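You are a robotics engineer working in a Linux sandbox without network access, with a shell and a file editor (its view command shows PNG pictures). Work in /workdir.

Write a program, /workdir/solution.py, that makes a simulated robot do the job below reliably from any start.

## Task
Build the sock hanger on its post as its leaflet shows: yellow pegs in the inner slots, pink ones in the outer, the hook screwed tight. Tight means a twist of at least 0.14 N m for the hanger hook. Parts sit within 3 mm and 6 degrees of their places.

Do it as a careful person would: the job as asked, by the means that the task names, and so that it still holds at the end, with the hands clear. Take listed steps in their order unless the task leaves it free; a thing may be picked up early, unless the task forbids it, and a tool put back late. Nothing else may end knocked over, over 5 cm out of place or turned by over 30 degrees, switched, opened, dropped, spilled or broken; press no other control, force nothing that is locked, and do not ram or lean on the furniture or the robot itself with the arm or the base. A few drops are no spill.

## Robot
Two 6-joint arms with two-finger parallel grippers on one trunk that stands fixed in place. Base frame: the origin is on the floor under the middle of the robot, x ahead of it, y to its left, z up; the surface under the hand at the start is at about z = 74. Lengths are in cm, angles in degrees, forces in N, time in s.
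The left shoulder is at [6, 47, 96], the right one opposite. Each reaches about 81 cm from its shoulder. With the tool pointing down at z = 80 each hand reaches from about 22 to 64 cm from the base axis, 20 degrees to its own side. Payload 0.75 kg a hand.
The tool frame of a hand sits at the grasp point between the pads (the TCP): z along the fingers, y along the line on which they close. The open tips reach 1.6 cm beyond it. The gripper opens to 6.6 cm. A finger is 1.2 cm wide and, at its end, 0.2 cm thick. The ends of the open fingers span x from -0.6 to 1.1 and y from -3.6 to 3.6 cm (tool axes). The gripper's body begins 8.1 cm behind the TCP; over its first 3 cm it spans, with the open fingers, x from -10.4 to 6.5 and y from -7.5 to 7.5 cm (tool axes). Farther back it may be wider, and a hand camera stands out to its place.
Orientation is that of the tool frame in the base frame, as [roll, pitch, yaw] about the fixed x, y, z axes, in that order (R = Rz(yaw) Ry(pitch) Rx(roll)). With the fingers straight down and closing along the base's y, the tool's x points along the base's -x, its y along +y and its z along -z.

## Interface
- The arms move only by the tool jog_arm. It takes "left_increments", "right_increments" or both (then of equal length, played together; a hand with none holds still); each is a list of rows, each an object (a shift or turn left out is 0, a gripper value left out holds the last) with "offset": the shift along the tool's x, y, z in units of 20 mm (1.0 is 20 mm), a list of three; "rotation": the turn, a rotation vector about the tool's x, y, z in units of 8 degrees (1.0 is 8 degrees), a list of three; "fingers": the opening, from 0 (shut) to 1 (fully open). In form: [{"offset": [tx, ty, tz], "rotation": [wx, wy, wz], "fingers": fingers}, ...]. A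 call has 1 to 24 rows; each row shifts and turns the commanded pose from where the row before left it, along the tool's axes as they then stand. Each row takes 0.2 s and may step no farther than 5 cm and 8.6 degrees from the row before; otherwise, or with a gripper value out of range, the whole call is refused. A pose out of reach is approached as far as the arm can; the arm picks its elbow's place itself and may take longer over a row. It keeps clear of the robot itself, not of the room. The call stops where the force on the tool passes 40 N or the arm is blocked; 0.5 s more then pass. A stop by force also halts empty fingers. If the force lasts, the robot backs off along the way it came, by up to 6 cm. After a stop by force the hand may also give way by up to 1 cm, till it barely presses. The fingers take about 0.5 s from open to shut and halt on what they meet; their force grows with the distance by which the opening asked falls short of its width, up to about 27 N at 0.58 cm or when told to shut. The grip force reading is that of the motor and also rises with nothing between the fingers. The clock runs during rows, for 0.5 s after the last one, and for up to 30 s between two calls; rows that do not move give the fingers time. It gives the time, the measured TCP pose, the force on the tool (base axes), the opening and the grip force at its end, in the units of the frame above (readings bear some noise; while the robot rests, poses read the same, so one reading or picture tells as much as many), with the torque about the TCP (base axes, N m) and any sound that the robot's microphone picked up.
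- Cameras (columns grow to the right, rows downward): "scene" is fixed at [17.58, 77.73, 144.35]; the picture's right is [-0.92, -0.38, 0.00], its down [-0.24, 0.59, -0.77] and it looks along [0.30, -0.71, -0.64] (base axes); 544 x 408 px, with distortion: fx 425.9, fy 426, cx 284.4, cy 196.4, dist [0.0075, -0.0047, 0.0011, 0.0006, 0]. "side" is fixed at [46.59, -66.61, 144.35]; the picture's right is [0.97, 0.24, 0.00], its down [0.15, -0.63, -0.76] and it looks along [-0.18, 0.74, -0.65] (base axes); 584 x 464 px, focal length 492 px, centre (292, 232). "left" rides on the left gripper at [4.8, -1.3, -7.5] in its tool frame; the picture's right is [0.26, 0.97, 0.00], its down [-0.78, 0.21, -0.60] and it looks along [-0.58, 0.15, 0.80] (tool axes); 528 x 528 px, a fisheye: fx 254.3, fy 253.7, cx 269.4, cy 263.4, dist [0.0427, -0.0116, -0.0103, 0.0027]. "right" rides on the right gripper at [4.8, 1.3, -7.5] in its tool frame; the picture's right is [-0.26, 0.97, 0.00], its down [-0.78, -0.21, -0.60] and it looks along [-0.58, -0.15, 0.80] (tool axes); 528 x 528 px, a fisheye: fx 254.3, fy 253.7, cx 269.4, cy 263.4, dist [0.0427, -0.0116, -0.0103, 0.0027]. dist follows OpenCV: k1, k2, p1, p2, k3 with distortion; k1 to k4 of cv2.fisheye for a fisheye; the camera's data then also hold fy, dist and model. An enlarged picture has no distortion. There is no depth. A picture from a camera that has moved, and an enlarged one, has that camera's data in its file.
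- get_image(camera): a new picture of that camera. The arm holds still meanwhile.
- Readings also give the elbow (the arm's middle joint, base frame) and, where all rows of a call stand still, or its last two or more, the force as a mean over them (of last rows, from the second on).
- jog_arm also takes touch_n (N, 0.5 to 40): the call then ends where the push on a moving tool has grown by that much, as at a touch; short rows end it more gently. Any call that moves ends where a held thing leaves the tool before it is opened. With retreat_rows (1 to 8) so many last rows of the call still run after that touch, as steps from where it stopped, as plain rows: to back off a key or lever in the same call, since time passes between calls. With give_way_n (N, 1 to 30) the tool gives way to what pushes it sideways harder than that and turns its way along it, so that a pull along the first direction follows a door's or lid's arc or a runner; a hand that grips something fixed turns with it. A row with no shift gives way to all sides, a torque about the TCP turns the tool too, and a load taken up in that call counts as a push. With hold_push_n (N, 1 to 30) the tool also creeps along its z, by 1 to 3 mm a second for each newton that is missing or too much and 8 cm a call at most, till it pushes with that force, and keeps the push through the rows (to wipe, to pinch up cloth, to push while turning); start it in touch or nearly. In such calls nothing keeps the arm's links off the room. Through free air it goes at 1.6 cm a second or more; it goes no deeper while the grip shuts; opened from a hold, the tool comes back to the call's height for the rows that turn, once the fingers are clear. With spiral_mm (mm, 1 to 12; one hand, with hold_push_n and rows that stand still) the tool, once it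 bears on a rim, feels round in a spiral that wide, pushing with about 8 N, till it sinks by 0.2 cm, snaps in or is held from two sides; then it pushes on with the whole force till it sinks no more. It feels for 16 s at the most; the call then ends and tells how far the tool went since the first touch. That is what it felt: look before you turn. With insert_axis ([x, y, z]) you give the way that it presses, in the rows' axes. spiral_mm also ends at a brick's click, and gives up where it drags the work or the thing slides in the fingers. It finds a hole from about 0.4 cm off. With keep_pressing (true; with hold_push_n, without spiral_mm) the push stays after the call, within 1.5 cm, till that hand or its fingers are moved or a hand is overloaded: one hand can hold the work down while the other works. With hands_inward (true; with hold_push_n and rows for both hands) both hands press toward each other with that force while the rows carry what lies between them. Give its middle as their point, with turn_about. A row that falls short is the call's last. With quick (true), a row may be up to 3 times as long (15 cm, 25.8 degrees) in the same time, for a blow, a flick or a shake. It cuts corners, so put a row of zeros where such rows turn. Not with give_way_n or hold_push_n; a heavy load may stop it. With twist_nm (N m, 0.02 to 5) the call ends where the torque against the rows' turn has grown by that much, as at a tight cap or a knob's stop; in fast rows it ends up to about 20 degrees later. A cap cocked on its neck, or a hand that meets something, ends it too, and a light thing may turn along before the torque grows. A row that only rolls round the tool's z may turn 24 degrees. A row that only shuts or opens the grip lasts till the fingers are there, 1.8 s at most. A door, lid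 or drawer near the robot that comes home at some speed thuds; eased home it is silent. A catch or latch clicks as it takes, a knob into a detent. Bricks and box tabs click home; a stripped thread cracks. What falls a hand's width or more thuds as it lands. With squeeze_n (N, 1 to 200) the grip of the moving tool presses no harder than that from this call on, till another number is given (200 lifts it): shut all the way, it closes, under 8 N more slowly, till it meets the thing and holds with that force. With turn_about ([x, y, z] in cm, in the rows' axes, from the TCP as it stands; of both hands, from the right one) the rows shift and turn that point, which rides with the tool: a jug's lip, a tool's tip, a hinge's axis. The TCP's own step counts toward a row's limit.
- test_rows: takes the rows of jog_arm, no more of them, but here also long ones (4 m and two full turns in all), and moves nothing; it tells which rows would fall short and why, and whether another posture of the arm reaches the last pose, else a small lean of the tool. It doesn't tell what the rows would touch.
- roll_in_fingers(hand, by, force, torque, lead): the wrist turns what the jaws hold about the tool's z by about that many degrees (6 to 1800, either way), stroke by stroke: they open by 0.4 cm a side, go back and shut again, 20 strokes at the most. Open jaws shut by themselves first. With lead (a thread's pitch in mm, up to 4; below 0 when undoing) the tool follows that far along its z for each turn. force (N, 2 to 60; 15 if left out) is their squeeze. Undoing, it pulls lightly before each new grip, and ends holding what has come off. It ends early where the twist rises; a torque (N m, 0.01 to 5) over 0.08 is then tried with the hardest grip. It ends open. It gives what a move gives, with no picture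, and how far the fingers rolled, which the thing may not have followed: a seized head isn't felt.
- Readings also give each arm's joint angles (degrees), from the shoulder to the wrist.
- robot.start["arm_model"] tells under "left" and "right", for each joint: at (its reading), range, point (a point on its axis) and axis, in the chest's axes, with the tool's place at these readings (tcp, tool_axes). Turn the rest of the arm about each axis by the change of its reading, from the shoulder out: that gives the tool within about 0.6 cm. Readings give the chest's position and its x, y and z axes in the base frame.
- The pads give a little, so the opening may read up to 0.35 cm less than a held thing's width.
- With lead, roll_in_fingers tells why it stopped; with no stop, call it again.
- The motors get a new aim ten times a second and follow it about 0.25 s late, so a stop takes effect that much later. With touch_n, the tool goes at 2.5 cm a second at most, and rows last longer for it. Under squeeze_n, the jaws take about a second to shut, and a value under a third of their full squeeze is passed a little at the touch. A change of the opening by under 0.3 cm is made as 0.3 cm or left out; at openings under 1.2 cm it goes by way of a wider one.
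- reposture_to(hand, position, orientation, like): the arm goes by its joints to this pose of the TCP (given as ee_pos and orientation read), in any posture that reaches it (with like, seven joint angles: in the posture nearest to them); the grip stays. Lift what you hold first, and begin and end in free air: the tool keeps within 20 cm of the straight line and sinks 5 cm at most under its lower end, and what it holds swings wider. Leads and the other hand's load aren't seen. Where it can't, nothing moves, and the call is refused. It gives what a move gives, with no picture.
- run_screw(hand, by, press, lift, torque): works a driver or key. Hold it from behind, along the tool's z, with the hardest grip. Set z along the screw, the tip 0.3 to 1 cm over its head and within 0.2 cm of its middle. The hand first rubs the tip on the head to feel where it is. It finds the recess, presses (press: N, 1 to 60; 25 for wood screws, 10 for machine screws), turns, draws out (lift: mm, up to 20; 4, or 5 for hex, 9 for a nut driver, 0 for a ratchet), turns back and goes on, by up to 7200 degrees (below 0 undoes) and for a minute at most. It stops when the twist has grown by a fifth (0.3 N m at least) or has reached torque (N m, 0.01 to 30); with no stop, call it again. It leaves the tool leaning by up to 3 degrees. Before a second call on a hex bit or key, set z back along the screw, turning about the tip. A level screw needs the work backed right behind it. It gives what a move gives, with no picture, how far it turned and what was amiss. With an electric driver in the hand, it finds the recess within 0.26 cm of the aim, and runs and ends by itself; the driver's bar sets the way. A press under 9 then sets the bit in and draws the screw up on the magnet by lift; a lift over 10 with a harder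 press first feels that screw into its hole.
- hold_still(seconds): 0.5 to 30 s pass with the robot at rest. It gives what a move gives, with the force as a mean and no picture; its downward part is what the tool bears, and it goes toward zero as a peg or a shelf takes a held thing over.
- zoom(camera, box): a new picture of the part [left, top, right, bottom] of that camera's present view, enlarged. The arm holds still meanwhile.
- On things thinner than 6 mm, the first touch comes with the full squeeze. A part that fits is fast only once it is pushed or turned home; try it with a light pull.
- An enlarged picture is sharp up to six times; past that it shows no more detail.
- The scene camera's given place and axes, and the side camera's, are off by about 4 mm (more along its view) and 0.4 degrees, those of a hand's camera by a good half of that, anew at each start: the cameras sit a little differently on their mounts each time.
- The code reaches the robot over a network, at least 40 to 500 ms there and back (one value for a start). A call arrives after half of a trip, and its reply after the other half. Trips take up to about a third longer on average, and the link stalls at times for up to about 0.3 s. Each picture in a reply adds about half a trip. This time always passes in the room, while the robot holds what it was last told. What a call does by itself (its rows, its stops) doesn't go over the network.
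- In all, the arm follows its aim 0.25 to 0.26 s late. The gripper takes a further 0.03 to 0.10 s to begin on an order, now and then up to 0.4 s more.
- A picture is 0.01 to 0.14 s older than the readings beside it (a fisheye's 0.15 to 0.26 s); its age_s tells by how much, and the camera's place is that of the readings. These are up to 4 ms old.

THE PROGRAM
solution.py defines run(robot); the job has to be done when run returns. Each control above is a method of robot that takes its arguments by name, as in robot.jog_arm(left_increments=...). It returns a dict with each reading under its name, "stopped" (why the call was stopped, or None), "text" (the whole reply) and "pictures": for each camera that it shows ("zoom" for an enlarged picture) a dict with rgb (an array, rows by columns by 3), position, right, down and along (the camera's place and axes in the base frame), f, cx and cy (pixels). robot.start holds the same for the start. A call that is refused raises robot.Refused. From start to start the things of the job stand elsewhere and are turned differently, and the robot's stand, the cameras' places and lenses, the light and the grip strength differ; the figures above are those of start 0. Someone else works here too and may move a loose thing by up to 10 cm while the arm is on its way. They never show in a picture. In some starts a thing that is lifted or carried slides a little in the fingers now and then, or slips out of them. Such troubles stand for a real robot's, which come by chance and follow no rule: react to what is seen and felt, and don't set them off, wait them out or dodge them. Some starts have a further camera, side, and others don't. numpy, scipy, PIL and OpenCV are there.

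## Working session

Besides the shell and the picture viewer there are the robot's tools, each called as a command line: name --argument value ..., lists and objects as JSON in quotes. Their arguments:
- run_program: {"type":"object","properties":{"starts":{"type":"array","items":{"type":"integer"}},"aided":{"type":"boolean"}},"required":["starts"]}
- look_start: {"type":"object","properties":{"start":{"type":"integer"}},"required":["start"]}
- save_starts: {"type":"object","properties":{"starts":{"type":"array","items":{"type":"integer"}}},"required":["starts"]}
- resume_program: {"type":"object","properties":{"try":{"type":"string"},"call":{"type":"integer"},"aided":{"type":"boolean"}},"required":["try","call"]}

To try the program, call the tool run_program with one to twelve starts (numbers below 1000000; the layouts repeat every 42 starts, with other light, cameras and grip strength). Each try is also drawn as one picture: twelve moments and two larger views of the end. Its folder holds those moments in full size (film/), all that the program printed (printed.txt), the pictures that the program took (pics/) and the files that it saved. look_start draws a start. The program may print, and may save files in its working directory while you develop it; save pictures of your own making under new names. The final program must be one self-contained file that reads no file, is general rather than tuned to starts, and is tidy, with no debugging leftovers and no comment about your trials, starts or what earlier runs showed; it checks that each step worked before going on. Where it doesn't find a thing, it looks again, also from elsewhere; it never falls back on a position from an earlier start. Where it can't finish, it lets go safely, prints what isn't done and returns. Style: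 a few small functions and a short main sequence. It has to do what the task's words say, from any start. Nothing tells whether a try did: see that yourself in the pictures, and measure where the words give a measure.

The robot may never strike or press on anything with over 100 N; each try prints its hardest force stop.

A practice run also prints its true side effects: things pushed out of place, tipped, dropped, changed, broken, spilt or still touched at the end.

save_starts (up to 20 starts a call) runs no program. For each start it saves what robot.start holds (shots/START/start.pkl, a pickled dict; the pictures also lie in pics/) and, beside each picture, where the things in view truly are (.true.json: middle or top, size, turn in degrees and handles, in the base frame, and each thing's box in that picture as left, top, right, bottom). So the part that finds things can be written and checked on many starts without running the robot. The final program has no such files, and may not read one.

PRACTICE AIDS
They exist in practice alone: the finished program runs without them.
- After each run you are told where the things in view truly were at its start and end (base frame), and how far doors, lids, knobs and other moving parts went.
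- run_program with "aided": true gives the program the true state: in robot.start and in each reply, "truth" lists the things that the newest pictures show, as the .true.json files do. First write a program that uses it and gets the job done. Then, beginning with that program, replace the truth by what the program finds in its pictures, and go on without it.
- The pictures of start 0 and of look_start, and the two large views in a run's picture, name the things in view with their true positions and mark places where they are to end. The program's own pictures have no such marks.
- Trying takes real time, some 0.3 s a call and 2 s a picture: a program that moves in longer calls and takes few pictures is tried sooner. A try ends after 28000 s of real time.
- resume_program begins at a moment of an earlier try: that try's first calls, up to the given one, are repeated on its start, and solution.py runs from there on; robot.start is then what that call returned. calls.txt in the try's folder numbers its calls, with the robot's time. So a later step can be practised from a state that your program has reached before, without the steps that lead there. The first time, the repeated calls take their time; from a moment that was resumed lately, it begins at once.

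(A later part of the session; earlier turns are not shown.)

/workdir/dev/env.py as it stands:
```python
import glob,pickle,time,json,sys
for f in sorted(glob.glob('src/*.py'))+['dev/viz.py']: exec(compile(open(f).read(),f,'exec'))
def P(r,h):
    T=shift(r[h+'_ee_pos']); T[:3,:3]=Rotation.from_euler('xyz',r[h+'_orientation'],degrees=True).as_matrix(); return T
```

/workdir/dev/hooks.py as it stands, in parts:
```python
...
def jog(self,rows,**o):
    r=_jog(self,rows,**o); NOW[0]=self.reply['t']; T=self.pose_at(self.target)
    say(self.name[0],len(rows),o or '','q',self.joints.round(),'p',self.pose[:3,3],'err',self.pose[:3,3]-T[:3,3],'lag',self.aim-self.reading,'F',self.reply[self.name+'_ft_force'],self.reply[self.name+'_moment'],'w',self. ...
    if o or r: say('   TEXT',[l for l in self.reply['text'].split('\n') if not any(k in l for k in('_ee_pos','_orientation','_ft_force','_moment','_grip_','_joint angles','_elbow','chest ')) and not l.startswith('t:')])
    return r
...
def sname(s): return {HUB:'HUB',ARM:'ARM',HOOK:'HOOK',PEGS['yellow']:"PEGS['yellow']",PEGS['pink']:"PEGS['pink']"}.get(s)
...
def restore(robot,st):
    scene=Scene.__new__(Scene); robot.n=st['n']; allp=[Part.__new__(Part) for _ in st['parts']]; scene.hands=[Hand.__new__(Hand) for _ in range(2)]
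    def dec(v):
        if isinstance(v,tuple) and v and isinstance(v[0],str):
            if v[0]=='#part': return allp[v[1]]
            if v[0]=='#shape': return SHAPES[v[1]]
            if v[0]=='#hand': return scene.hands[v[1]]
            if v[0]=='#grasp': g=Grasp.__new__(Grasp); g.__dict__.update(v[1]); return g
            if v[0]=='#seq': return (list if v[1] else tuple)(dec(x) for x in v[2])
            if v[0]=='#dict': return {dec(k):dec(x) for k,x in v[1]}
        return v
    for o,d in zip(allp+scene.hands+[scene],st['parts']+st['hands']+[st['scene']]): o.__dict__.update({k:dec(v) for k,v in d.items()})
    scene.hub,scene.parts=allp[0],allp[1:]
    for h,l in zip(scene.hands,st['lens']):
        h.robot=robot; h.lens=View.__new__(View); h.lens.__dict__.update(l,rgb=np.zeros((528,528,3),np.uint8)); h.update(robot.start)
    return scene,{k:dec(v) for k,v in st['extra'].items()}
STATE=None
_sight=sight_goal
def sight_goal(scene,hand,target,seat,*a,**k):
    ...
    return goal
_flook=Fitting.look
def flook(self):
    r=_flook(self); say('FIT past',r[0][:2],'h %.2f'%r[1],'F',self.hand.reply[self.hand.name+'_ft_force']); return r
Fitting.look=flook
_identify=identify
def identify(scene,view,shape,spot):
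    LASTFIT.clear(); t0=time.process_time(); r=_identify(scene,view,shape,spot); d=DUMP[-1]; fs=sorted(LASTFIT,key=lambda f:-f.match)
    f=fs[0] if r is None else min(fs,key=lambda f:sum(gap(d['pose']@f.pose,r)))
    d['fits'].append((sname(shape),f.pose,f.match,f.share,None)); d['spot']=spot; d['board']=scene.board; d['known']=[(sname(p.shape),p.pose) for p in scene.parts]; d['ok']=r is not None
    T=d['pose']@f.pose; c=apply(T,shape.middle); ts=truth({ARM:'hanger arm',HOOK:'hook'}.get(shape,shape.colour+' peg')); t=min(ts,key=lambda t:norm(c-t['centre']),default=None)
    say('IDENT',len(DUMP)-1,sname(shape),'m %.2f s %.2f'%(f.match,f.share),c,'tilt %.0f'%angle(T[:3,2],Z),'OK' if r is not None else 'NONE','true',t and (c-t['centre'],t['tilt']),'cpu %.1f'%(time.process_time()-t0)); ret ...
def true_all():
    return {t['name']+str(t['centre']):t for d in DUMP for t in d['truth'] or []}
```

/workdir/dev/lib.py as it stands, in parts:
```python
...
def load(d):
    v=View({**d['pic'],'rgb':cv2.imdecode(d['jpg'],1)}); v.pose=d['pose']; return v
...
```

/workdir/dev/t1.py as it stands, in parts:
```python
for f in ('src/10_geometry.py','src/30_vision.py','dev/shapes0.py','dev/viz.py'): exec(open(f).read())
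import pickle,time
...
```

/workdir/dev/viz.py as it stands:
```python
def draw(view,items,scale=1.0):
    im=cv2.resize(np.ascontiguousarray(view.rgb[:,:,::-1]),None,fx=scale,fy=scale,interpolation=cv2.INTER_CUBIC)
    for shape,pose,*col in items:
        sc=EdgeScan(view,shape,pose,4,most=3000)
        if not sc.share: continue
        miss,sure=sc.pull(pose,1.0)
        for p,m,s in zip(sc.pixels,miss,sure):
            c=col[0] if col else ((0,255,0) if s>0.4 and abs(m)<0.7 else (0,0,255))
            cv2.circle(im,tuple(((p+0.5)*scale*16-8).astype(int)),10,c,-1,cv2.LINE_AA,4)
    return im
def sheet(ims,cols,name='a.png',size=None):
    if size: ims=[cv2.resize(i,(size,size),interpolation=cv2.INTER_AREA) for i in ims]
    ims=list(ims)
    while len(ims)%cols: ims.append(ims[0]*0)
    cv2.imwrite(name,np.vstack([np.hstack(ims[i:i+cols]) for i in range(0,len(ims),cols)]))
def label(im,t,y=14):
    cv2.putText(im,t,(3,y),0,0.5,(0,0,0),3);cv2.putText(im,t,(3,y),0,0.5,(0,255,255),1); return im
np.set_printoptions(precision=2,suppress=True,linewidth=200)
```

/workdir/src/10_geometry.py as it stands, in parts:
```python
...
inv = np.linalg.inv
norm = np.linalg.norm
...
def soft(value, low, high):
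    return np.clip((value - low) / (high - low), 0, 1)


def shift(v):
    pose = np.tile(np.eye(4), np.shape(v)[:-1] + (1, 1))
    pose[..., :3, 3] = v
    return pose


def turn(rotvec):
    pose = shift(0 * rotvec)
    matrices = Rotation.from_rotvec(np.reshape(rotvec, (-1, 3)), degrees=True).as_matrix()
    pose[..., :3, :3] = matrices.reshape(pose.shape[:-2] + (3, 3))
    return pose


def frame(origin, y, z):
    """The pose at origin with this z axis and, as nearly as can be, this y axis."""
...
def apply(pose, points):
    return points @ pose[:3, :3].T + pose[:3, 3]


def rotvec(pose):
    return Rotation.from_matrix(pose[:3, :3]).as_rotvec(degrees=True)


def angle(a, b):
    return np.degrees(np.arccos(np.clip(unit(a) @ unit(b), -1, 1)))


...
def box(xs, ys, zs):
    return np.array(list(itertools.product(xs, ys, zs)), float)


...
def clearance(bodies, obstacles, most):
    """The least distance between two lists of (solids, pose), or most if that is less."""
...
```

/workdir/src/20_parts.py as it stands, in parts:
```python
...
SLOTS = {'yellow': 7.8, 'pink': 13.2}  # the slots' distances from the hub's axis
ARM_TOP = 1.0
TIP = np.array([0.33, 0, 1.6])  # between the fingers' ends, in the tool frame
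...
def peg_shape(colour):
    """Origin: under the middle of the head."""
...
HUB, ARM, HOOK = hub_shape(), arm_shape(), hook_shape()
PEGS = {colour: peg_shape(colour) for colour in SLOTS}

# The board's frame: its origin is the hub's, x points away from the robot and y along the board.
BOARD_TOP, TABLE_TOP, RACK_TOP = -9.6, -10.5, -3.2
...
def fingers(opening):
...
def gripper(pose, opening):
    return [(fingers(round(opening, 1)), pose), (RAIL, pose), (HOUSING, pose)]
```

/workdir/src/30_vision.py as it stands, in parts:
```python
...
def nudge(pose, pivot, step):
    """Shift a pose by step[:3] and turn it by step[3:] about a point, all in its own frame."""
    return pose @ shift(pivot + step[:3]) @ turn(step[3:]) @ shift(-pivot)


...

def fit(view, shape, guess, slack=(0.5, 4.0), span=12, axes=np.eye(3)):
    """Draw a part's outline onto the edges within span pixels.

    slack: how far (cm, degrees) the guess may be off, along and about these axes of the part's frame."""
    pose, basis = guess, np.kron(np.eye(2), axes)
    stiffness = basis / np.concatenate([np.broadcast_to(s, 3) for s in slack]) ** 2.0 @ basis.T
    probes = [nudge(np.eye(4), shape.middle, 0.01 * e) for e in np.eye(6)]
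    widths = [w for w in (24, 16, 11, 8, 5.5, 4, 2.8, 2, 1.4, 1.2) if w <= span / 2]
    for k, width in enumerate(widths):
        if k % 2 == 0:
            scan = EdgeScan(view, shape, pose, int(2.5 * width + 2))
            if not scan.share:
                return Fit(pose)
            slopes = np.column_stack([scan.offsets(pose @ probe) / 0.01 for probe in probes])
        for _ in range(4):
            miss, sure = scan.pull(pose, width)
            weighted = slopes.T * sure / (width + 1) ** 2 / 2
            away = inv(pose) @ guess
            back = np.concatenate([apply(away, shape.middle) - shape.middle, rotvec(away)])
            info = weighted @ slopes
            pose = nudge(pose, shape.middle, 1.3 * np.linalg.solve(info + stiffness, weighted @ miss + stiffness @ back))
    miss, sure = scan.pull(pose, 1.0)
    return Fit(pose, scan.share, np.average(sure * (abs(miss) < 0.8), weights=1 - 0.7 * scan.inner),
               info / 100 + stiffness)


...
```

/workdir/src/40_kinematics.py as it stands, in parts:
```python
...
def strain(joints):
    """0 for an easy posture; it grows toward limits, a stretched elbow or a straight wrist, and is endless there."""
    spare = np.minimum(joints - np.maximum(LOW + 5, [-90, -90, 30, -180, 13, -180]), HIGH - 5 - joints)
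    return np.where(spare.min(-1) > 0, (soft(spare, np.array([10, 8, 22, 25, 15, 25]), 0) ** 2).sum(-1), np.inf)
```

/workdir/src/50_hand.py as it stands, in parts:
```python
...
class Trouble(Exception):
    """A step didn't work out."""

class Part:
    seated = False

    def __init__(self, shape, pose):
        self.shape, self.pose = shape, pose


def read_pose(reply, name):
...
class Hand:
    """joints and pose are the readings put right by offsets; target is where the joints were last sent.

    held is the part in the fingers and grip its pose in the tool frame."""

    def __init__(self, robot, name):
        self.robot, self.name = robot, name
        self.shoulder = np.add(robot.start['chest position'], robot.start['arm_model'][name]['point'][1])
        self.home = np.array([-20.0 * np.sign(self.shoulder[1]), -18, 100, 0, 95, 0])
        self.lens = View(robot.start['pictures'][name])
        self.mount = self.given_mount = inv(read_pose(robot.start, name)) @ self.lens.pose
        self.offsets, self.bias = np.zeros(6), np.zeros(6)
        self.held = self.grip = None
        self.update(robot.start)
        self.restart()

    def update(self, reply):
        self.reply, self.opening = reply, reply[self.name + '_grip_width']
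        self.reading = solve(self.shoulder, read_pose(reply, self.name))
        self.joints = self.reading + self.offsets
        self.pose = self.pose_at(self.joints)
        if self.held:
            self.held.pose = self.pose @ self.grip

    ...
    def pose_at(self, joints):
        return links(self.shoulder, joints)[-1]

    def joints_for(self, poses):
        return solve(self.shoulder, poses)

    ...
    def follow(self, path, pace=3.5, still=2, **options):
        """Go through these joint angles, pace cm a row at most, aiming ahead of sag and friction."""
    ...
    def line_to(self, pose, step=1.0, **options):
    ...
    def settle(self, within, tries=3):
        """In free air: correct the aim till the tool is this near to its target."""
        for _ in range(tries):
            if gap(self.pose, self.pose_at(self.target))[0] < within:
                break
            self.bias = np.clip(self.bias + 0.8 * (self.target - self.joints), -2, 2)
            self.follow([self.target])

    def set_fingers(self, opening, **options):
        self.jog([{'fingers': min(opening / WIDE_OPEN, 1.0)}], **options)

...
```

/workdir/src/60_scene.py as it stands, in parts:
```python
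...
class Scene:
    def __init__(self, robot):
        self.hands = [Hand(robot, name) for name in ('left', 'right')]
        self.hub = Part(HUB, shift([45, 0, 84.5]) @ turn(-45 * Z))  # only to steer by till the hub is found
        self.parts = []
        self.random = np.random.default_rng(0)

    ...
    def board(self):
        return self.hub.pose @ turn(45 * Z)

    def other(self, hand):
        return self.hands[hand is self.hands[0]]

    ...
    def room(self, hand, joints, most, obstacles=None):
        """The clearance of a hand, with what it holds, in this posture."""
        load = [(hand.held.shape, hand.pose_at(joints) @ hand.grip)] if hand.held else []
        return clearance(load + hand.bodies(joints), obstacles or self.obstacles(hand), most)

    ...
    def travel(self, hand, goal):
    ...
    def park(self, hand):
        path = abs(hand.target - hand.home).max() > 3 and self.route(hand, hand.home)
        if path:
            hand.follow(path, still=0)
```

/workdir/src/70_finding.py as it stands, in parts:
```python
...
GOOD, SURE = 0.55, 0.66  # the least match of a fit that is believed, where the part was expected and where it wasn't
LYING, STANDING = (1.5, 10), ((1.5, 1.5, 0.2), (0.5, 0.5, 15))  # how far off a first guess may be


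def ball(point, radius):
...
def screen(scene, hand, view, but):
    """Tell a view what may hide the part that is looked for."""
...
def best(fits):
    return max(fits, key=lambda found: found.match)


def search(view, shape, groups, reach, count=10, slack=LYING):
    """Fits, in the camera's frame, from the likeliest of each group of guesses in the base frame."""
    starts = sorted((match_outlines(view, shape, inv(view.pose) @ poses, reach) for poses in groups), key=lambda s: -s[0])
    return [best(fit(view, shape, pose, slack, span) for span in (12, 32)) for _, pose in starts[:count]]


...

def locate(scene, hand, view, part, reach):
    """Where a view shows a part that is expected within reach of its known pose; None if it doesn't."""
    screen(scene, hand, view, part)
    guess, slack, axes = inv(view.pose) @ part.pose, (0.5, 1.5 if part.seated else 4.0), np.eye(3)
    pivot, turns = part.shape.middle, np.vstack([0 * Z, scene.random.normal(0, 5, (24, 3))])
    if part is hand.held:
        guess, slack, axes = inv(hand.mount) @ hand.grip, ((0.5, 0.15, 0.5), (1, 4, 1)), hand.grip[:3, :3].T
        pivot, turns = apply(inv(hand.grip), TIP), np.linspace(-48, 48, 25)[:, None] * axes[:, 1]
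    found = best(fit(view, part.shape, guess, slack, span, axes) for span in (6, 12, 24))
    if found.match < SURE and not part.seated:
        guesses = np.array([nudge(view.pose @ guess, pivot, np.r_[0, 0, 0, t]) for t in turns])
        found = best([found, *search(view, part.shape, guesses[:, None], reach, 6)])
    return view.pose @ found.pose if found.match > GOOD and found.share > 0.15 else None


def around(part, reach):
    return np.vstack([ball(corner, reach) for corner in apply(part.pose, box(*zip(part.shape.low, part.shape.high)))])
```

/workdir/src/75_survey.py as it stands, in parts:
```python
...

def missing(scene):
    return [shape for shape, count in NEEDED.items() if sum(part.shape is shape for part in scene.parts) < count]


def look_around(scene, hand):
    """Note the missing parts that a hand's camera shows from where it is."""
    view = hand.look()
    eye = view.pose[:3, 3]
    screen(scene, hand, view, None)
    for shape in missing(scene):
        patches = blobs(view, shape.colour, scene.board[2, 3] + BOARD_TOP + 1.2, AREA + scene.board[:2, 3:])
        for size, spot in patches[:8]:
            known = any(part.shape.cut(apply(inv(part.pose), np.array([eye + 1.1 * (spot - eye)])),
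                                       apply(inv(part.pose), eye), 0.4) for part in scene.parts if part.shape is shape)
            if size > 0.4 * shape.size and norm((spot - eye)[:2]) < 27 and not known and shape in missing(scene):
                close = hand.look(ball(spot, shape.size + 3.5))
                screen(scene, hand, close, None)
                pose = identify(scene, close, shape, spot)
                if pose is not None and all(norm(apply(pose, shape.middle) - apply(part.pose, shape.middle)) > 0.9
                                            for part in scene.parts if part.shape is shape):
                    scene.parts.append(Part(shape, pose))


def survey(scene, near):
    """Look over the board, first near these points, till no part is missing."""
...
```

View /workdir/a.png

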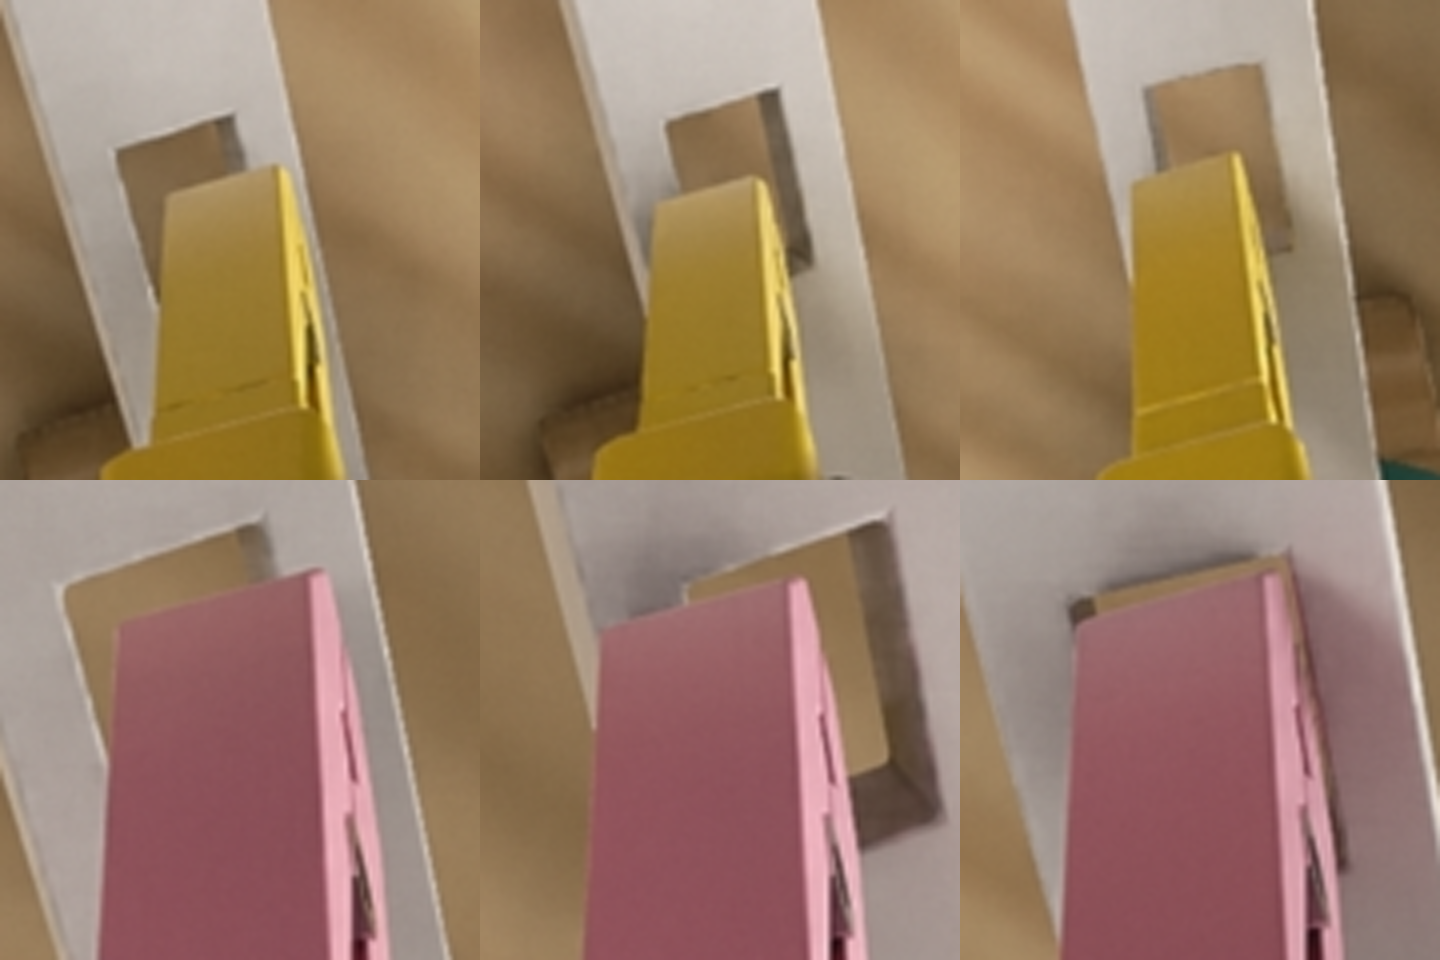

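```bash
cd /workdir; mkdir -p old; cp -r src old/src_030
python - <<'E'
import re
def sub(f,a,b):
    s=open(f).read(); assert s.count(a)==1,(f,a,s.count(a)); open(f,'w').write(s.replace(a,b))
f='src/30_vision.py'
sub(f,'''def fit(view, shape, guess, slack=(0.5, 4.0), span=12, axes=np.eye(3)):
    """Draw a part's outline onto the edges within span pixels.
''','''def fit(view, shape, guess, slack=(0.5, 4.0), span=12, axes=np.eye(3), start=None):
    """Draw a part's outline, from the guess or from another start, onto the edges within span pixels.
''')
sub(f,"pose, basis = guess, np.kron","pose, basis = guess if start is None else start, np.kron")
f='src/50_hand.py'
sub(f,'''class Part:
    seated = False

    def __init__(self, shape, pose):
        self.shape, self.pose = shape, pose
''','''class Part:
    """play: by how many degrees the part may be turned from its known pose."""
    seated, play = False, 4.0

    def __init__(self, shape, pose):
        self.shape, self.pose = shape, pose
''')
sub(f,'held is the part in the fingers and grip its pose in the tool frame."""','held is the part in the fingers and grasp tells how it sits there."""')
sub(f,"self.held = self.grip = None","self.held = self.grasp = None")
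sub(f,"self.held.pose = self.pose @ self.grip","self.held.pose = self.pose @ inv(self.grasp.pose)")
f='src/60_scene.py'
sub(f,"hand.pose_at(joints) @ hand.grip)","hand.pose_at(joints) @ inv(hand.grasp.pose))")
sub(f,"        self.parts = []\n","        self.hub.seated, self.hub.play = True, 1.5\n        self.parts = []\n")
f='src/70_finding.py'
s=open(f).read(); i=s.index('def locate('); j=s.index('def around(')
s=s[:i]+'''def locate(scene, hand, view, part, reach):
    """Where a view shows a part that is expected within reach of its known pose; None if it doesn't."""
    screen(scene, hand, view, part)
    guess, slack, axes, pivot = inv(view.pose) @ part.pose, (0.5, part.play), np.eye(3), part.shape.middle
    turns = np.vstack([0 * Z, scene.random.normal(0, 1.25 * part.play, (24, 3))])
    if part is hand.held:
        guess, slack, axes = inv(hand.grasp.pose @ hand.mount), IN_FINGERS, hand.grasp.pose[:3, :3]
        pivot, turns = apply(hand.grasp.pose, TIP), np.linspace(-48, 48, 25)[:, None] * axes[:, 1]
    fits = [fit(view, part.shape, guess, slack, span, axes) for span in (6, 12, 24)]
    for span in (8, 12, 24) * 4:
        step = np.concatenate([axes @ scene.random.normal(0, 0.6 * np.array(s), 3) for s in slack])
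        start = nudge(best(fits).pose if span == 8 else guess, pivot, step)
        fits.append(fit(view, part.shape, guess, slack, span, axes, start))
    if best(fits).match < SURE and not part.seated:
        guesses = np.array([nudge(view.pose @ guess, pivot, np.r_[0, 0, 0, t]) for t in turns])
        fits += search(view, part.shape, guesses[:, None], reach, 6, (1.5, 2.5 * part.play))
    found = best(fits)
    return view.pose @ found.pose if found.match > GOOD and found.share > 0.15 else None


'''+s[j:]
s=s.replace("  # how far off a first guess may be\n","  # how far off a first guess may be\nIN_FINGERS = (0.5, 0.15, 0.5), (1, 4, 1)  # and how far a held part may have slid, in tool axes\n")
open(f,'w').write(s)
f='src/75_survey.py'
sub(f,"                    scene.parts.append(Part(shape, pose))\n","                    scene.parts.append(new_part(shape, pose))\n")
sub(f,"def missing(scene):",'''def new_part(shape, pose):
    """A peg or hook that stands at all stands upright."""
    part = Part(shape, pose)
    if shape is not ARM and angle(pose[:3, 2], Z) < 25:
        top = shape.high[2] / 2 * Z
        part.pose, part.play = frame(apply(pose, top), pose[:3, 1], Z) @ shift(-top), 1.0
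    return part


def missing(scene):''')
E
cat > src/80_planning.py <<'E'
# ---------------------------------------------------------------- choosing grasps and hands

SPARE = 1.6  # how much wider than a part the fingers come to it
BACK = 5.0  # and from how far
APART = 1.0  # the least room between the two grippers
HANDOVER = 3.0  # the cost of passing a part to the other hand
MEETINGS = (shift(box((-11, -3), range(-20, 21, 10), (8, 14, 20)))[:, None]
            @ turn(Rotation.random(500, random_state=0).as_rotvec(degrees=True))).reshape(-1, 4, 4)


class Grasp:
    """The tool's pose in a part's frame, the part's width there, and how ill it suits fitting the part."""

    def __init__(self, pose, width, awkward):
        self.pose, self.width, self.awkward = pose, width, awkward

    def bodies(self, back=0.0):
        return gripper(self.pose @ shift(-back * Z), self.width + SPARE)


def pinches(middle, closing, up, half, width, awkward):
    """Grasps on two faces about a middle, coming down against up, with the tips staying above their far edge."""
    for lean, side in itertools.product(range(-90, 91, 15), (1, -1)):
        sin, cos = np.sin(np.radians(lean)), np.cos(np.radians(lean))
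        along = sin * np.cross(up, closing) - cos * up
        depth = np.clip((half - 0.2 - 0.5 * abs(sin)) / max(cos, 0.01), -0.1, 0.9 - 0.5 * abs(sin))
        pose = frame(middle + depth * along, side * closing, along) @ shift(-TIP)
        yield Grasp(pose, width, awkward + (lean / 60) ** 2)


def arm_faces():
    across = [(x, Y, up, 0.5, 2.2, awkward if up[2] > 0 else np.inf) for up in (Z, -Z)
              for x, awkward in ((2.6, 0), (3.4, 1), (5.4, np.inf), (10.5, np.inf), (13.2, np.inf))]
    flat = [(x, Z, up, 1.1, 1.0, np.inf) for x in (5.2, 10.5) for up in (Y, -Y)]
    return [(x * X + 0.5 * Z, *rest) for x, *rest in across + flat]


@functools.cache
def grasps(shape):
    if shape is ARM:
        faces = arm_faces()
    elif shape is HOOK:
        faces = [(1.7 * Z, apply(turn(yaw * Z), X), Z, 1.0, 2.7, 0.5) for yaw in range(15, 180, 30)]
        faces += [(9.7 * Z, Y, Z, 1.2, 0.76, 0)]
    else:
        faces = [(0.6 * Z, Y, Z, 0.6, 1.4, 0), (0.6 * Z, X, Z, 0.6, 2.2, 0),
                 (-2.2 * Z, Y, Z, 1.0, 1.0, 1), (-2.2 * Z, X, Z, 1.0, 1.5, 1)]
    return [grasp for face in faces for grasp in pinches(*face)
            if clearance(grasp.bodies() + grasp.bodies(2.5), [(shape, np.eye(4))], 0.3) >= 0.3]


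def tool_cost(scene, hand, part, stations):
    """How hard it is to have the tool at each (pose, opening, least room) in turn; endless where it can't be."""
    joints = hand.joints_for(np.array([pose for pose, _, _ in stations]))
    cost = strain(joints).max() + (np.inf if np.ptp(joints, axis=0).max() > 60 else 0)
    things = scene.things([part])
    for posture, (_, opening, least) in zip(joints, stations):
        if cost < np.inf:
            room = clearance(hand.bodies(posture, opening), things, 2 * least + 0.2)
            cost += np.inf if room < least else soft(room, 2 * least + 0.2, least)
    return cost


def lift_height(part):
    return 7.5 if part.shape in PEGS.values() and part.pose[2, 2] > 0.9 else 4.0


def pick_cost(scene, hand, part, grasp):
    tool = part.pose @ grasp.pose
    stations = [(tool @ shift(-back * Z), grasp.width + SPARE, least)
                for back, least in ((0.3, 0.2), (1.5, 0.35), (BACK, 0.5))]
    return tool_cost(scene, hand, part, stations + [(shift(lift_height(part) * Z) @ tool, grasp.width, 0.5)])


def meeting(scene, part, given, taken):
    """The giver's joint angles where a part can pass from one (hand, grasp) to another; None if there are none."""
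    (giver, first), (taker, second) = given, taken
    if any(clearance(first.bodies(a), second.bodies(b), APART) < APART for a, b in ((0, 0), (0, 2.5), (2.5, 0))):
        return None
    poses = scene.board @ MEETINGS @ shift(-part.shape.middle)
    for hand, grasp in (given, taken):
        poses = poses[strain(hand.joints_for(poses @ grasp.pose)) < 1]
    if not len(poses):
        return None
    joints = np.array([[hand.joints_for(poses @ grasp.pose @ shift(-back * Z)) for back in (0, BACK)]
                       for hand, grasp in (given, taken)])
    costs = (strain(joints).sum((0, 1)) + np.ptp(joints, axis=1).max((0, 2)) / 40 + poses[:, 2, 3] / 20
             + (abs(joints[..., 3]) / 200 + abs(joints[..., 5]) / 400).sum((0, 1)) / 2)
    things = scene.things([part])
    for k in np.argsort(costs)[:40]:
        (gives, gone), (takes, coming) = [[hand.bodies(posture, grasp.width + SPARE) for posture in postures]
                                          for (hand, grasp), postures in zip((given, taken), joints[:, :, k])]
        if (costs[k] < np.inf and clearance(gives[3:], takes[3:], 3) >= 3
                and clearance([(part.shape, poses[k])] + gives + gone + takes + coming, things, 3) >= 3):
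            return joints[0, 0, k]


def fittings(scene, hand, part, grasp, places):
    """The ways of fitting a part in this grasp to one of the places, (target, seat, cost); the easiest few."""
    goals = np.array([target.pose @ seat for target, seat, _ in places])
    costs = strain(hand.joints_for(goals @ grasp.pose)) + [cost for *_, cost in places] + grasp.awkward
    return [Fitting(scene, hand, part, grasp, *places[k], entry) for k in np.argsort(costs)[:3] if costs[k] < np.inf
            for entry in MATES[part.shape].entries]


def plan(scene, part, places):
    """The cheapest chain of (hand, grasp) that takes a part from where it is to one of the places, and its fitting."""
    holds = list(itertools.product(scene.hands, grasps(part.shape)))
    starts = {(hand, hand.grasp): 0 for hand in scene.hands if hand.held is part}
    holds += list(starts)
    starts = starts or {hold: cost for hold in holds if (cost := pick_cost(scene, hold[0], part, hold[1])) < np.inf}
    if not starts:
        return None
    ends = {}
    for hand, grasp in holds:
        easiest = min(fittings(scene, hand, part, grasp, places), key=lambda f: f.cost, default=None)
        if easiest and easiest.cost < np.inf:
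            ends[hand, grasp] = easiest
    relays = [holds[k] for k in scene.random.permutation(len(holds))[:80]]
    chains = []
    for (start, cost), (end, fitting) in itertools.product(starts.items(), ends.items()):
        ways = [[start]] if start == end else [[start, end]] if start[0] is not end[0] else [
            [start, relay, end] for relay in relays if relay[0] is not end[0]]
        chains += [(cost + fitting.cost + HANDOVER * (len(way) - 1), way) for way in ways]
    passable = functools.cache(lambda given, taken: meeting(scene, part, given, taken) is not None)
    for _, chain in sorted(chains, key=lambda c: c[0]):
        if all(map(passable, chain, chain[1:])):
            return chain, ends[chain[-1]]
E
cat > src/78_fitting.py <<'E'
# ---------------------------------------------------------------- fitting a held part into its hole


class Mate:
    """How a part goes in: how deep, how deep the hand takes it, how far it dips and tilts to find the hole,
    and the corners that may lead, each with the way to its walls."""

    def __init__(self, depth, carry, dip, tilt, entries):
        self.depth, self.carry, self.dip, self.tilt, self.entries = depth, carry, dip, np.array([*tilt, 0]), entries


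def corners(middle, half):
    return [(middle + toward * [*half, 0], toward) for toward in box((-1, 1), (-1, 1), [0])]


MATES = {ARM: Mate(2.0, 2.0, 0.45, (13, 9), corners([2.1, 0, -2.0], (0.8, 0.5))),
         HOOK: Mate(1.4, 0.9, 0.45, (-14, -14), [(0.45 * side, -side) for side in (X, -X, Y, -Y)]),
         **dict.fromkeys(PEGS.values(), Mate(5.8, 2.5, 0.8, (13, 9), corners([0, 0, -5.8], (0.75, 0.5))))}


def check_grip(scene, hand, view=None):
    """See how the held part sits in the fingers."""
    part = hand.held
    view = view or hand.look(around(part, 1))
    pose = locate(scene, hand, view, part, 1.5)
    if pose is not None:
        hand.grasp.pose = inv(pose) @ view.pose @ inv(hand.mount)
        hand.update(hand.reply)
    return pose is not None


class Fitting:
    """A part's way to its seat on a target. Its lowest corner leads; toward points to the walls that it is drawn to."""

    def __init__(self, scene, hand, part, grasp, target, seat, cost, entry):
        self.scene, self.hand, self.part, self.grasp = scene, hand, part, grasp
        self.target, self.seat, self.goal = target, seat, target.pose @ seat
        self.mate, (self.corner, self.toward) = MATES[part.shape], entry
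        home, wide = self.tool(0, 0, -self.mate.carry), grasp.width + SPARE
        self.cost = cost + grasp.awkward + tool_cost(scene, hand, part, [
            (home @ shift(-0.3 * Z), wide, 0.2), (self.tool(1, 0, -self.mate.dip), grasp.width, 0.5),
            (self.waiting(), grasp.width, 1.0), (home @ shift(-BACK * Z), wide, 0.5)])

    def tool(self, lean, aside, height):
        """The tool's pose with the corner so far past its walls and so high over the rim."""
        tilt = turn(lean * np.cross(Z, self.toward) * self.mate.tilt)
        return (self.goal @ shift(self.corner + aside * self.toward + (self.mate.depth + height) * Z) @ tilt
                @ shift(-self.corner) @ self.grasp.pose)

    def waiting(self):
        return self.tool(1, 0, 2) @ shift(-1.5 * Z)

    def look(self):
        """One picture of the part and its target. Gives how far the corner is past its walls, and its height."""
        hand = self.hand
        view = hand.look(np.vstack([around(self.part, 0.5), around(self.target, 0.5)]))
        check_grip(self.scene, hand, view)
        pose = locate(self.scene, hand, view, self.target, 1.0)
        if pose is not None:
            self.goal = pose @ self.seat
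        off = apply(inv(self.goal) @ self.part.pose, self.corner) - self.corner
        return (off * self.toward)[self.toward != 0], off[2] - self.mate.depth

    def enter(self):
        """Dip the corner into the hole, draw it to the walls and set the part upright. Gives whether it is in."""
        hand, dip = self.hand, self.mate.dip
        for _ in range(3):
            hand.line_to(self.tool(1, -0.35, 0.7), 0.7)
            hand.settle(0.15, 1)
            if abs(self.look()[0] + 0.35).max() < 0.3:
                break
        hand.line_to(self.tool(1, -0.35, -dip), 0.3, still=0)
        aside = np.full(3, 0.4)
        for _ in range(3):
            hand.line_to(self.tool(1, aside, -dip), 0.2)
            past, height = self.look()
            if past.max() > 0.25 and height > -0.15:
                return False
            if past.min() > -0.1:
                break
            aside[self.toward != 0] = np.where(past < -0.1, aside[self.toward != 0] + 0.25, 0.25)
        hand.line_to(self.tool(0, 0.2, -1.3), 0.12)
        return self.look()[1] < -0.5

    def push(self):
        """Take the part in as far as the hand has to. Gives whether it got there."""
        carry = self.mate.carry
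        for beyond in (0.6, 1.2, 1.8) if carry == self.mate.depth else (0, 0.4, 0.8):
            self.hand.line_to(self.tool(0, 0, -carry - beyond), 0.4)
            if self.look()[1] < (0.2 if carry == self.mate.depth else 0.6) - carry:
                return True
E
cat > src/85_skills.py <<'E'
# ---------------------------------------------------------------- taking, passing, placing and screwing

FORK = 3.0  # the opening with which the fingers turn the hook by its ring
TIGHT = 0.45  # N m as the wrist reads it, which leaves room for its friction


def take(scene, hand, part, grasp):
    """Shut the fingers on a part that lies somewhere or is in the other hand."""
    hand.set_fingers(grasp.width + SPARE)
    scene.travel(hand, hand.joints_for(part.pose @ grasp.pose @ shift(-BACK * Z)))
    for back, reach in ((1.5, 1.5), (0, 0.6)):
        pose = locate(scene, hand, hand.look(around(part, reach)), part, reach)
        if pose is None and back:
            raise Trouble("a part isn't where it was")
        part.pose = part.pose if pose is None else pose
        hand.line_to(part.pose @ grasp.pose @ shift(-back * Z))
        hand.settle(0.2)
    hand.set_fingers(0)
    hand.held, hand.grasp = part, Grasp(grasp.pose, grasp.width, grasp.awkward)
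    if abs(hand.opening + 0.1 - grasp.width) > 0.4:
        release(hand)
        raise Trouble('the fingers missed a part')
    part.play = Part.play


def release(hand):
    hand.set_fingers(hand.grasp.width + SPARE)
    hand.held = None
    hand.line_to(hand.pose @ shift(-BACK * Z))


def pick_up(scene, part, hand, grasp):
    scene.park(scene.other(hand))
    take(scene, hand, part, grasp)
    hand.line_to(shift(lift_height(part) * Z) @ hand.pose_at(hand.target))
    check_grip(scene, hand)


def hand_over(scene, part, given, taken):
    (giver, _), (taker, grasp) = given, taken
    scene.travel(giver, meeting(scene, part, given, taken))
    take(scene, taker, part, grasp)
    release(giver)
    scene.park(giver)
    taker.update(giver.reply)
    check_grip(scene, taker)


def insert(scene, fitting):
    hand, part, target = fitting.hand, fitting.part, fitting.target
    scene.park(scene.other(hand))
    scene.travel(hand, hand.joints_for(fitting.waiting()))
    fitting.look()
    if not (any(fitting.enter() for _ in range(3)) and fitting.push()):
        hand.grasp.awkward += 2
        raise Trouble("a part doesn't go in")
    release(hand)
    part.pose, part.seated, part.play = target.pose @ fitting.seat, True, 2.5


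def fork(hand, hook, tilt, roll, back=0.0):
    """The tool's pose astride the hook's ring, leaning away from the shoulder."""
    middle = apply(hook.pose, 8.9 * Z)
    outward = middle - hand.shoulder
    return (shift(middle) @ turn(np.degrees(np.arctan2(outward[1], outward[0])) * Z) @ turn((180 - tilt) * Y)
            @ turn(roll * Z) @ shift((1.3 - back) * Z - TIP))


def twist(hand):
    return -hand.pose[:3, 2] @ hand.reply[hand.name + '_moment']


def stroke(scene, hand, hook, tilt):
    """Turn the hook by up to half a turn. Gives whether it is tight."""
    def roll_to(roll, **options):
        for part_way in np.linspace(hand.target[5], roll, 2 + int(abs(roll - hand.target[5]) / 160))[1:]:
            if hand.line_to(fork(hand, hook, tilt, part_way), **options):
                return True

    pose = locate(scene, hand, hand.look(around(hook, 1)), hook, 1.0)
    if pose is None:
        raise Trouble('the hook is not to be seen')
    hook.pose = pose
    across = inv(fork(hand, hook, tilt, 0))[:3, :3] @ hook.pose[:3, 1]
    roll = (np.degrees(np.arctan2(-across[0], across[1])) + 165) % 180 - 165
    hand.follow([hand.joints_for(fork(hand, hook, tilt, roll, 4.5))])
    hand.settle(0.15)
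    hand.line_to(fork(hand, hook, tilt, roll))
    hand.set_fingers(FORK)
    tight = False
    if roll_to(min(roll + 225, 150), twist_nm=0.15):
        for roll in hand.joints[5] + np.arange(3, 22, 3):
            roll_to(roll, twist_nm=1)
            if tight := twist(hand) > TIGHT:
                break
    roll = hand.joints[5] - 40
    while roll_to(roll, twist_nm=1):
        pass
    hand.set_fingers(FORK + 1.5)
    hand.line_to(fork(hand, hook, tilt, roll, 4.5))
    hook.pose = frame(hook.pose[:3, 3], hand.pose[:3, 1] * np.sign(1), hook.pose[:3, 2])
    return tight
E
```

```text
(no output)
```

```bash
cd /workdir; python - <<'E'
s=open('src/85_skills.py').read()
i=s.index('def fork(')
s=s[:i]+'''def fork(hand, hook, tilt, roll, back=0.0):
    """The tool's poses astride the hook's ring, leaning away from the shoulder."""
    middle = apply(hook.pose, 8.9 * Z)
    outward = middle - hand.shoulder
    return (shift(middle) @ turn(np.degrees(np.arctan2(outward[1], outward[0])) * Z) @ turn((180 - tilt) * Y)
            @ turn(np.multiply.outer(roll, Z)) @ shift((1.3 - back) * Z - TIP))


def stroke(scene, hand, hook, tilt):
    """Turn the hook by up to half a turn, with the fingers as a fork. Gives whether it is tight."""
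    def roll_to(roll, limit):
        rolls = np.linspace(hand.target[5], roll, 2 + int(abs(roll - hand.target[5]) / 8))[1:]
        return hand.follow(hand.joints_for(fork(hand, hook, tilt, rolls)), twist_nm=limit)

    pose = locate(scene, hand, hand.look(around(hook, 1)), hook, 1.0)
    hook.pose = hook.pose if pose is None else pose
    across = inv(fork(hand, hook, tilt, 0))[:3, :3] @ hook.pose[:3, 1]
    first = (np.degrees(np.arctan2(-across[0], across[1])) + 165) % 180 - 165
    hand.follow([hand.joints_for(fork(hand, hook, tilt, first, 4.5))])
    hand.settle(0.15)
    hand.line_to(fork(hand, hook, tilt, first))
    hand.set_fingers(FORK)
    tight = False
    if roll_to(min(first + 225, 145), 0.15):
        for roll in hand.joints[5] + np.arange(3, 22, 3):
            roll_to(roll, 1.0)
            if tight := -hand.pose[:3, 2] @ hand.reply[hand.name + '_moment'] > TIGHT:
                break
    last = hand.joints[5] - 45
    while roll_to(last, 1.0):
        pass
    hand.set_fingers(FORK + 1.5)
    hand.line_to(fork(hand, hook, tilt, last, 4.5))
    hook.pose = hook.pose @ turn((first - last) * Z)
    return tight


def screw(scene, hook):
    def cost(choice):
        return strain(choice[0].joints_for(fork(choice[0], hook, choice[1], 0))) + choice[1] / 12

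    hand, tilt = min(itertools.product(scene.hands, range(0, 45, 2)), key=cost)
    scene.park(scene.other(hand))
    hand.set_fingers(FORK + 1.5)
    scene.travel(hand, hand.joints_for(fork(hand, hook, tilt, 0, 4.5)))
    hook.play = np.array([2.0, 2.0, 20.0])
    if not any(stroke(scene, hand, hook, tilt) for _ in range(14)):
        raise Trouble("the hook doesn't get tight")
'''
s=s.replace('''def release(hand):
''','''def release(hand):
    hand.follow([hand.joints], still=0)
''')
s=s.replace('''    part.pose, part.seated, part.play = target.pose @ fitting.seat, True, 2.5
''','''    part.pose, part.seated, part.play = target.pose @ fitting.seat, True, 2.5
    fitting.inspect()
''')
open('src/85_skills.py','w').write(s)
open('src/78_fitting.py','a').write('''
    def inspect(self):
        """How high the part that was let go stands over its seat; None if it isn't there."""
        scene, hand, part = self.scene, self.hand, self.part
        view = hand.look(np.vstack([around(part, 1.5), around(self.target, 0.5)]))
        pose = locate(scene, hand, view, self.target, 1.0)
        goal = inv(view.pose) @ (self.goal if pose is None else pose @ self.seat)
        screen(scene, hand, view, part)
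        found = best(fit(view, part.shape, goal @ shift(height * Z), ((0.15, 0.15, 0.5), 3), span)
                     for height in np.arange(0, self.mate.depth - self.mate.carry + 1, 0.3) for span in (8, 16))
        return (inv(goal) @ found.pose)[2, 3] if found.match > GOOD else None
''')
E
cat > src/90_job.py <<'E'
# ---------------------------------------------------------------- the job


def seated(scene, shape):
    return [part for part in scene.parts if part.shape is shape and part.seated]


def free_places(scene, shape):
    """(target, seat, cost) of the places for a kind of part; an arm over loose arms would be in the way."""
    if shape is HOOK:
        return [(scene.hub, shift(ARM_TOP * Z) @ turn(yaw * Z), 0) for yaw in range(0, 360, 20)]
    if shape is ARM:
        places = [(scene.hub, turn(yaw * Z), 1.0 * (yaw in (90, 180))) for yaw in range(0, 360, 90)]
    else:
        places = [(arm, shift([SLOTS[shape.colour], 0, ARM_TOP]) @ turn(yaw * Z), 0)
                  for arm in seated(scene, ARM) for yaw in (0, 180)]
    return [(target, seat, cost) for target, seat, cost in places
            if all(norm(apply(target.pose @ seat - part.pose, shape.middle)) > 3 for part in seated(scene, shape))]


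def choose(scene, shape):
    """The part to go on with, its chain of holds and its fitting: the held one, else the nearest that can be had."""
    loose = [part for part in scene.parts if part.shape is shape and not part.seated]
    loose.sort(key=lambda part: norm(apply(part.pose, shape.middle) - scene.hub.pose[:3, 3]))
    for part in [hand.held for hand in scene.hands if hand.held] or loose:
        if found := plan(scene, part, free_places(scene, shape)):
            return part, *found
    raise Trouble(f'no {NAMES[shape]} can be brought to its place')


def recover(scene, part):
    """Get the hands clear, and look for the part anew unless it is still held."""
    for hand in scene.hands:
        hand.jog([{}])
        if hand.held and hand.opening < 0.35:
            hand.held = None
    if all(hand.held is not part for hand in scene.hands):
        scene.parts.remove(part)
        survey(scene, [apply(part.pose, part.shape.middle) * [1, 1, 0] + (scene.board[2, 3] + BOARD_TOP) * Z])


def install(scene, shape):
    """Bring one more part of a kind to a free place."""
    for _ in range(14):
        part, chain, fitting = choose(scene, shape)
        try:
            if chain[0][0].held is not part:
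                pick_up(scene, part, *chain[0])
            elif len(chain) > 1:
                hand_over(scene, part, *chain[:2])
            else:
                insert(scene, fitting)
                return part
        except Trouble:
            recover(scene, part)
    raise Trouble(f"a {NAMES[shape]} doesn't get to its place")
E
python - <<'E'
s=open('/workdir/src/20_parts.py').read()
s=s.replace("PEGS = {colour: peg_shape(colour) for colour in SLOTS}\n","PEGS = {colour: peg_shape(colour) for colour in SLOTS}\nNAMES = {ARM: 'arm', HOOK: 'hook', **{shape: colour + ' peg' for colour, shape in PEGS.items()}}\n")
open('/workdir/src/20_parts.py','w').write(s)
s=open('/workdir/dev/hooks.py').read()
i=s.index('_sight=sight_goal'); j=s.index('_identify=identify')
s=s[:i]+'''_flook=Fitting.look
def flook(self):
    r=_flook(self); rel=inv(self.goal)@self.part.pose
    say('FIT past',r[0],'h %.2f'%r[1],'rot',rotvec(rel).round(1),'F',self.hand.reply[self.hand.name+'_ft_force'],'goal',self.goal[:3,3],rotvec(inv(self.target.pose@self.seat)@self.goal).round(1)); return r
Fitting.look=flook
def traced(name,show=lambda r:r,owner=None):
    g=getattr(owner,name) if owner else globals()[name]
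    def f(*a,**k):
        t0=time.process_time()
        try: r=g(*a,**k)
        except Trouble as t: say('STEP',name,'TROUBLE',t); raise
        say('STEP',name,show(r),'cpu %.1f'%(time.process_time()-t0)); return r
    setattr(owner,name,f) if owner else globals().__setitem__(name,f)
def gname(h,g):
    p=apply(g.pose,TIP); return '%s tip%s z%s x%s w%.1f'%(h.name[0],p.round(1),g.pose[:3,2].round(1),g.pose[:3,0].round(1),g.width)
def showplan(r):
    part,chain,f=r; return '%s %s | %s | cost %.1f seat %s entry %s'%(sname(part.shape),apply(part.pose,part.shape.middle).round(1),' > '.join(gname(*h) for h in chain),f.cost,apply(f.goal,part.shape.middle).round(1),f.toward)
traced('choose',showplan)
for n in ('pick_up','hand_over','insert','recover','stroke','screw','survey'): traced(n)
for n in ('enter','push','inspect'): traced(n,owner=Fitting)
'''+s[j:]
s=s.replace("    scene.hub,scene.parts=allp[0],allp[1:]\n","    scene.hub,scene.parts=allp[0],allp[1:]; scene.hub.seated,scene.hub.play=True,1.5\n    for h in scene.hands: h.__dict__.setdefault('grasp',None)\n")
open('/workdir/dev/hooks.py','w').write(s)
E
cat > dev/u11.py <<'E'
# offline planning on surveyed states
exec(open('dev/env.py').read())
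import os; os.chdir('/tmp'); exec(open('/workdir/dev/hooks.py').read()); os.chdir('/workdir')
def say(*a): print(*a,flush=True)
def offline(f):
    st=pickle.load(open(f,'rb')); s=int(f.split('start')[1].split('/')[0])
    class R: start=pickle.load(open(f'shots/{s}/start.pkl','rb'))
    sc,ex=restore(R,st)
    for h in sc.hands: h.joints=h.target=h.home; h.pose=h.pose_at(h.home)
    sc.parts=[new_part(p.shape,p.pose) for p in sc.parts]
    return sc
if __name__=='__main__':
  for s in eval(sys.argv[1]):
    sc=offline(glob.glob(f'runs/020_start{s}/state_*.pkl')[0]); print('START',s,sc.hub.pose[:3,3])
    for shape in [ARM]*4+[HOOK]+[PEGS['yellow']]*4+[PEGS['pink']]*4:
        try: part,chain,f=choose(sc,shape)
        except Trouble: continue
        part.pose,part.seated=f.goal,True
E
time python dev/u11.py "[3]" | sed 's/  */ /g; s/\[ /[/g; s/ \]/]/g'
```

```text
START 3 [45.12 0.45 84.44]
STEP choose ARM [41.8 17.7 75.5] | l tip[2.6 0. 0.4] z[0.5 0. -0.9] x[-0.9 0. -0.5] w2.2 | cost 0.7 seat [50.8 -5.4 83.9] entry [1. 1. 0.] cpu 1.0
STEP choose ARM [58.7 23.8 75.5] | l tip[2.6 0. 0.3] z[-0.3 0. -1.] x[1. 0. -0.3] w2.2 | cost 1.4 seat [39.4 6.3 83.9] entry [1. -1. 0.] cpu 0.6
STEP choose ARM [48.5 29.7 76.8] | l tip[13.3 0. 0.6] z[-0.7 0. -0.7] x[0.7 0. -0.7] w2.2 > r tip[2.6 0. 0.3] z[-0.3 0. -1.] x[1. 0. -0.3] w2.2 | cost 0.4 seat [39.3 -5.3 83.9] entry [1. -1. 0.] cpu 0.7
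STEP choose ARM [37.4 34.5 76.5] | l tip[10.5 0. 0.3] z[-0.3 0. -1.] x[-1. 0. 0.3] w2.2 > r tip[2.6 0. 0.4] z[0.5 0. -0.9] x[-0.9 0. -0.5] w2.2 | cost 2.1 seat [50.9 6.2 83.9] entry [1. -1. 0.] cpu 0.4
STEP choose HOOK [32. -21.6 77.4] | r tip[0.4 0.1 1.5] z[0.8 0.2 -0.5] x[-0.5 -0.1 -0.9] w2.7 | cost 1.8 seat [45.1 0.4 90.5] entry [1. 0. 0.] cpu 9.5
STEP choose PEGS['yellow'] [44.4 -25.6 78.9] | r tip[0. 0. 0.2] z[0. 0. -1.] x[0. 1. 0.] w2.2 | cost 0.0 seat [39.6 -5. 83.1] entry [-1. -1. 0.] cpu 4.1
STEP choose PEGS['yellow'] [52.4 -30.7 78.9] | r tip[0. -0.1 0.3] z[0. -0.3 -1.] x[0. 1. -0.3] w2.2 | cost 0.1 seat [50.6 -5.1 83.1] entry [-1. 1. 0.] cpu 2.5
STEP choose TROUBLE no yellow peg can be brought to its place
STEP choose TROUBLE no yellow peg can be brought to its place
STEP choose PEGS['pink'] [44.4 -20.6 79.5] | r tip[0. 0. 0.2] z[0. 0. -1.] x[-1. 0. 0.] w1.4 | cost 0.0 seat [35.7 -8.8 83.1] entry [-1. -1. 0.] cpu 5.2
STEP choose PEGS['pink'] [44.3 -30.6 79.5] | r tip[0. -0.1 0.3] z[0. -0.3 -1.] x[0. 1. -0.3] w2.2 | cost 0.2 seat [54.4 -9. 83.1] entry [-1. 1. 0.] cpu 3.2
STEP choose PEGS['pink'] [52.5 -36. 78.7] | r tip[0. -0.1 0.4] z[0. -0.5 -0.9] x[0. -0.9 0.5] w2.2 | cost 0.3 seat [35.9 9.9 83.1] entry [1. 1. 0.] cpu 3.0
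STEP choose TROUBLE no pink peg can be brought to its place
real	0m31.376s
user	0m31.362s
sys	0m0.117s
```

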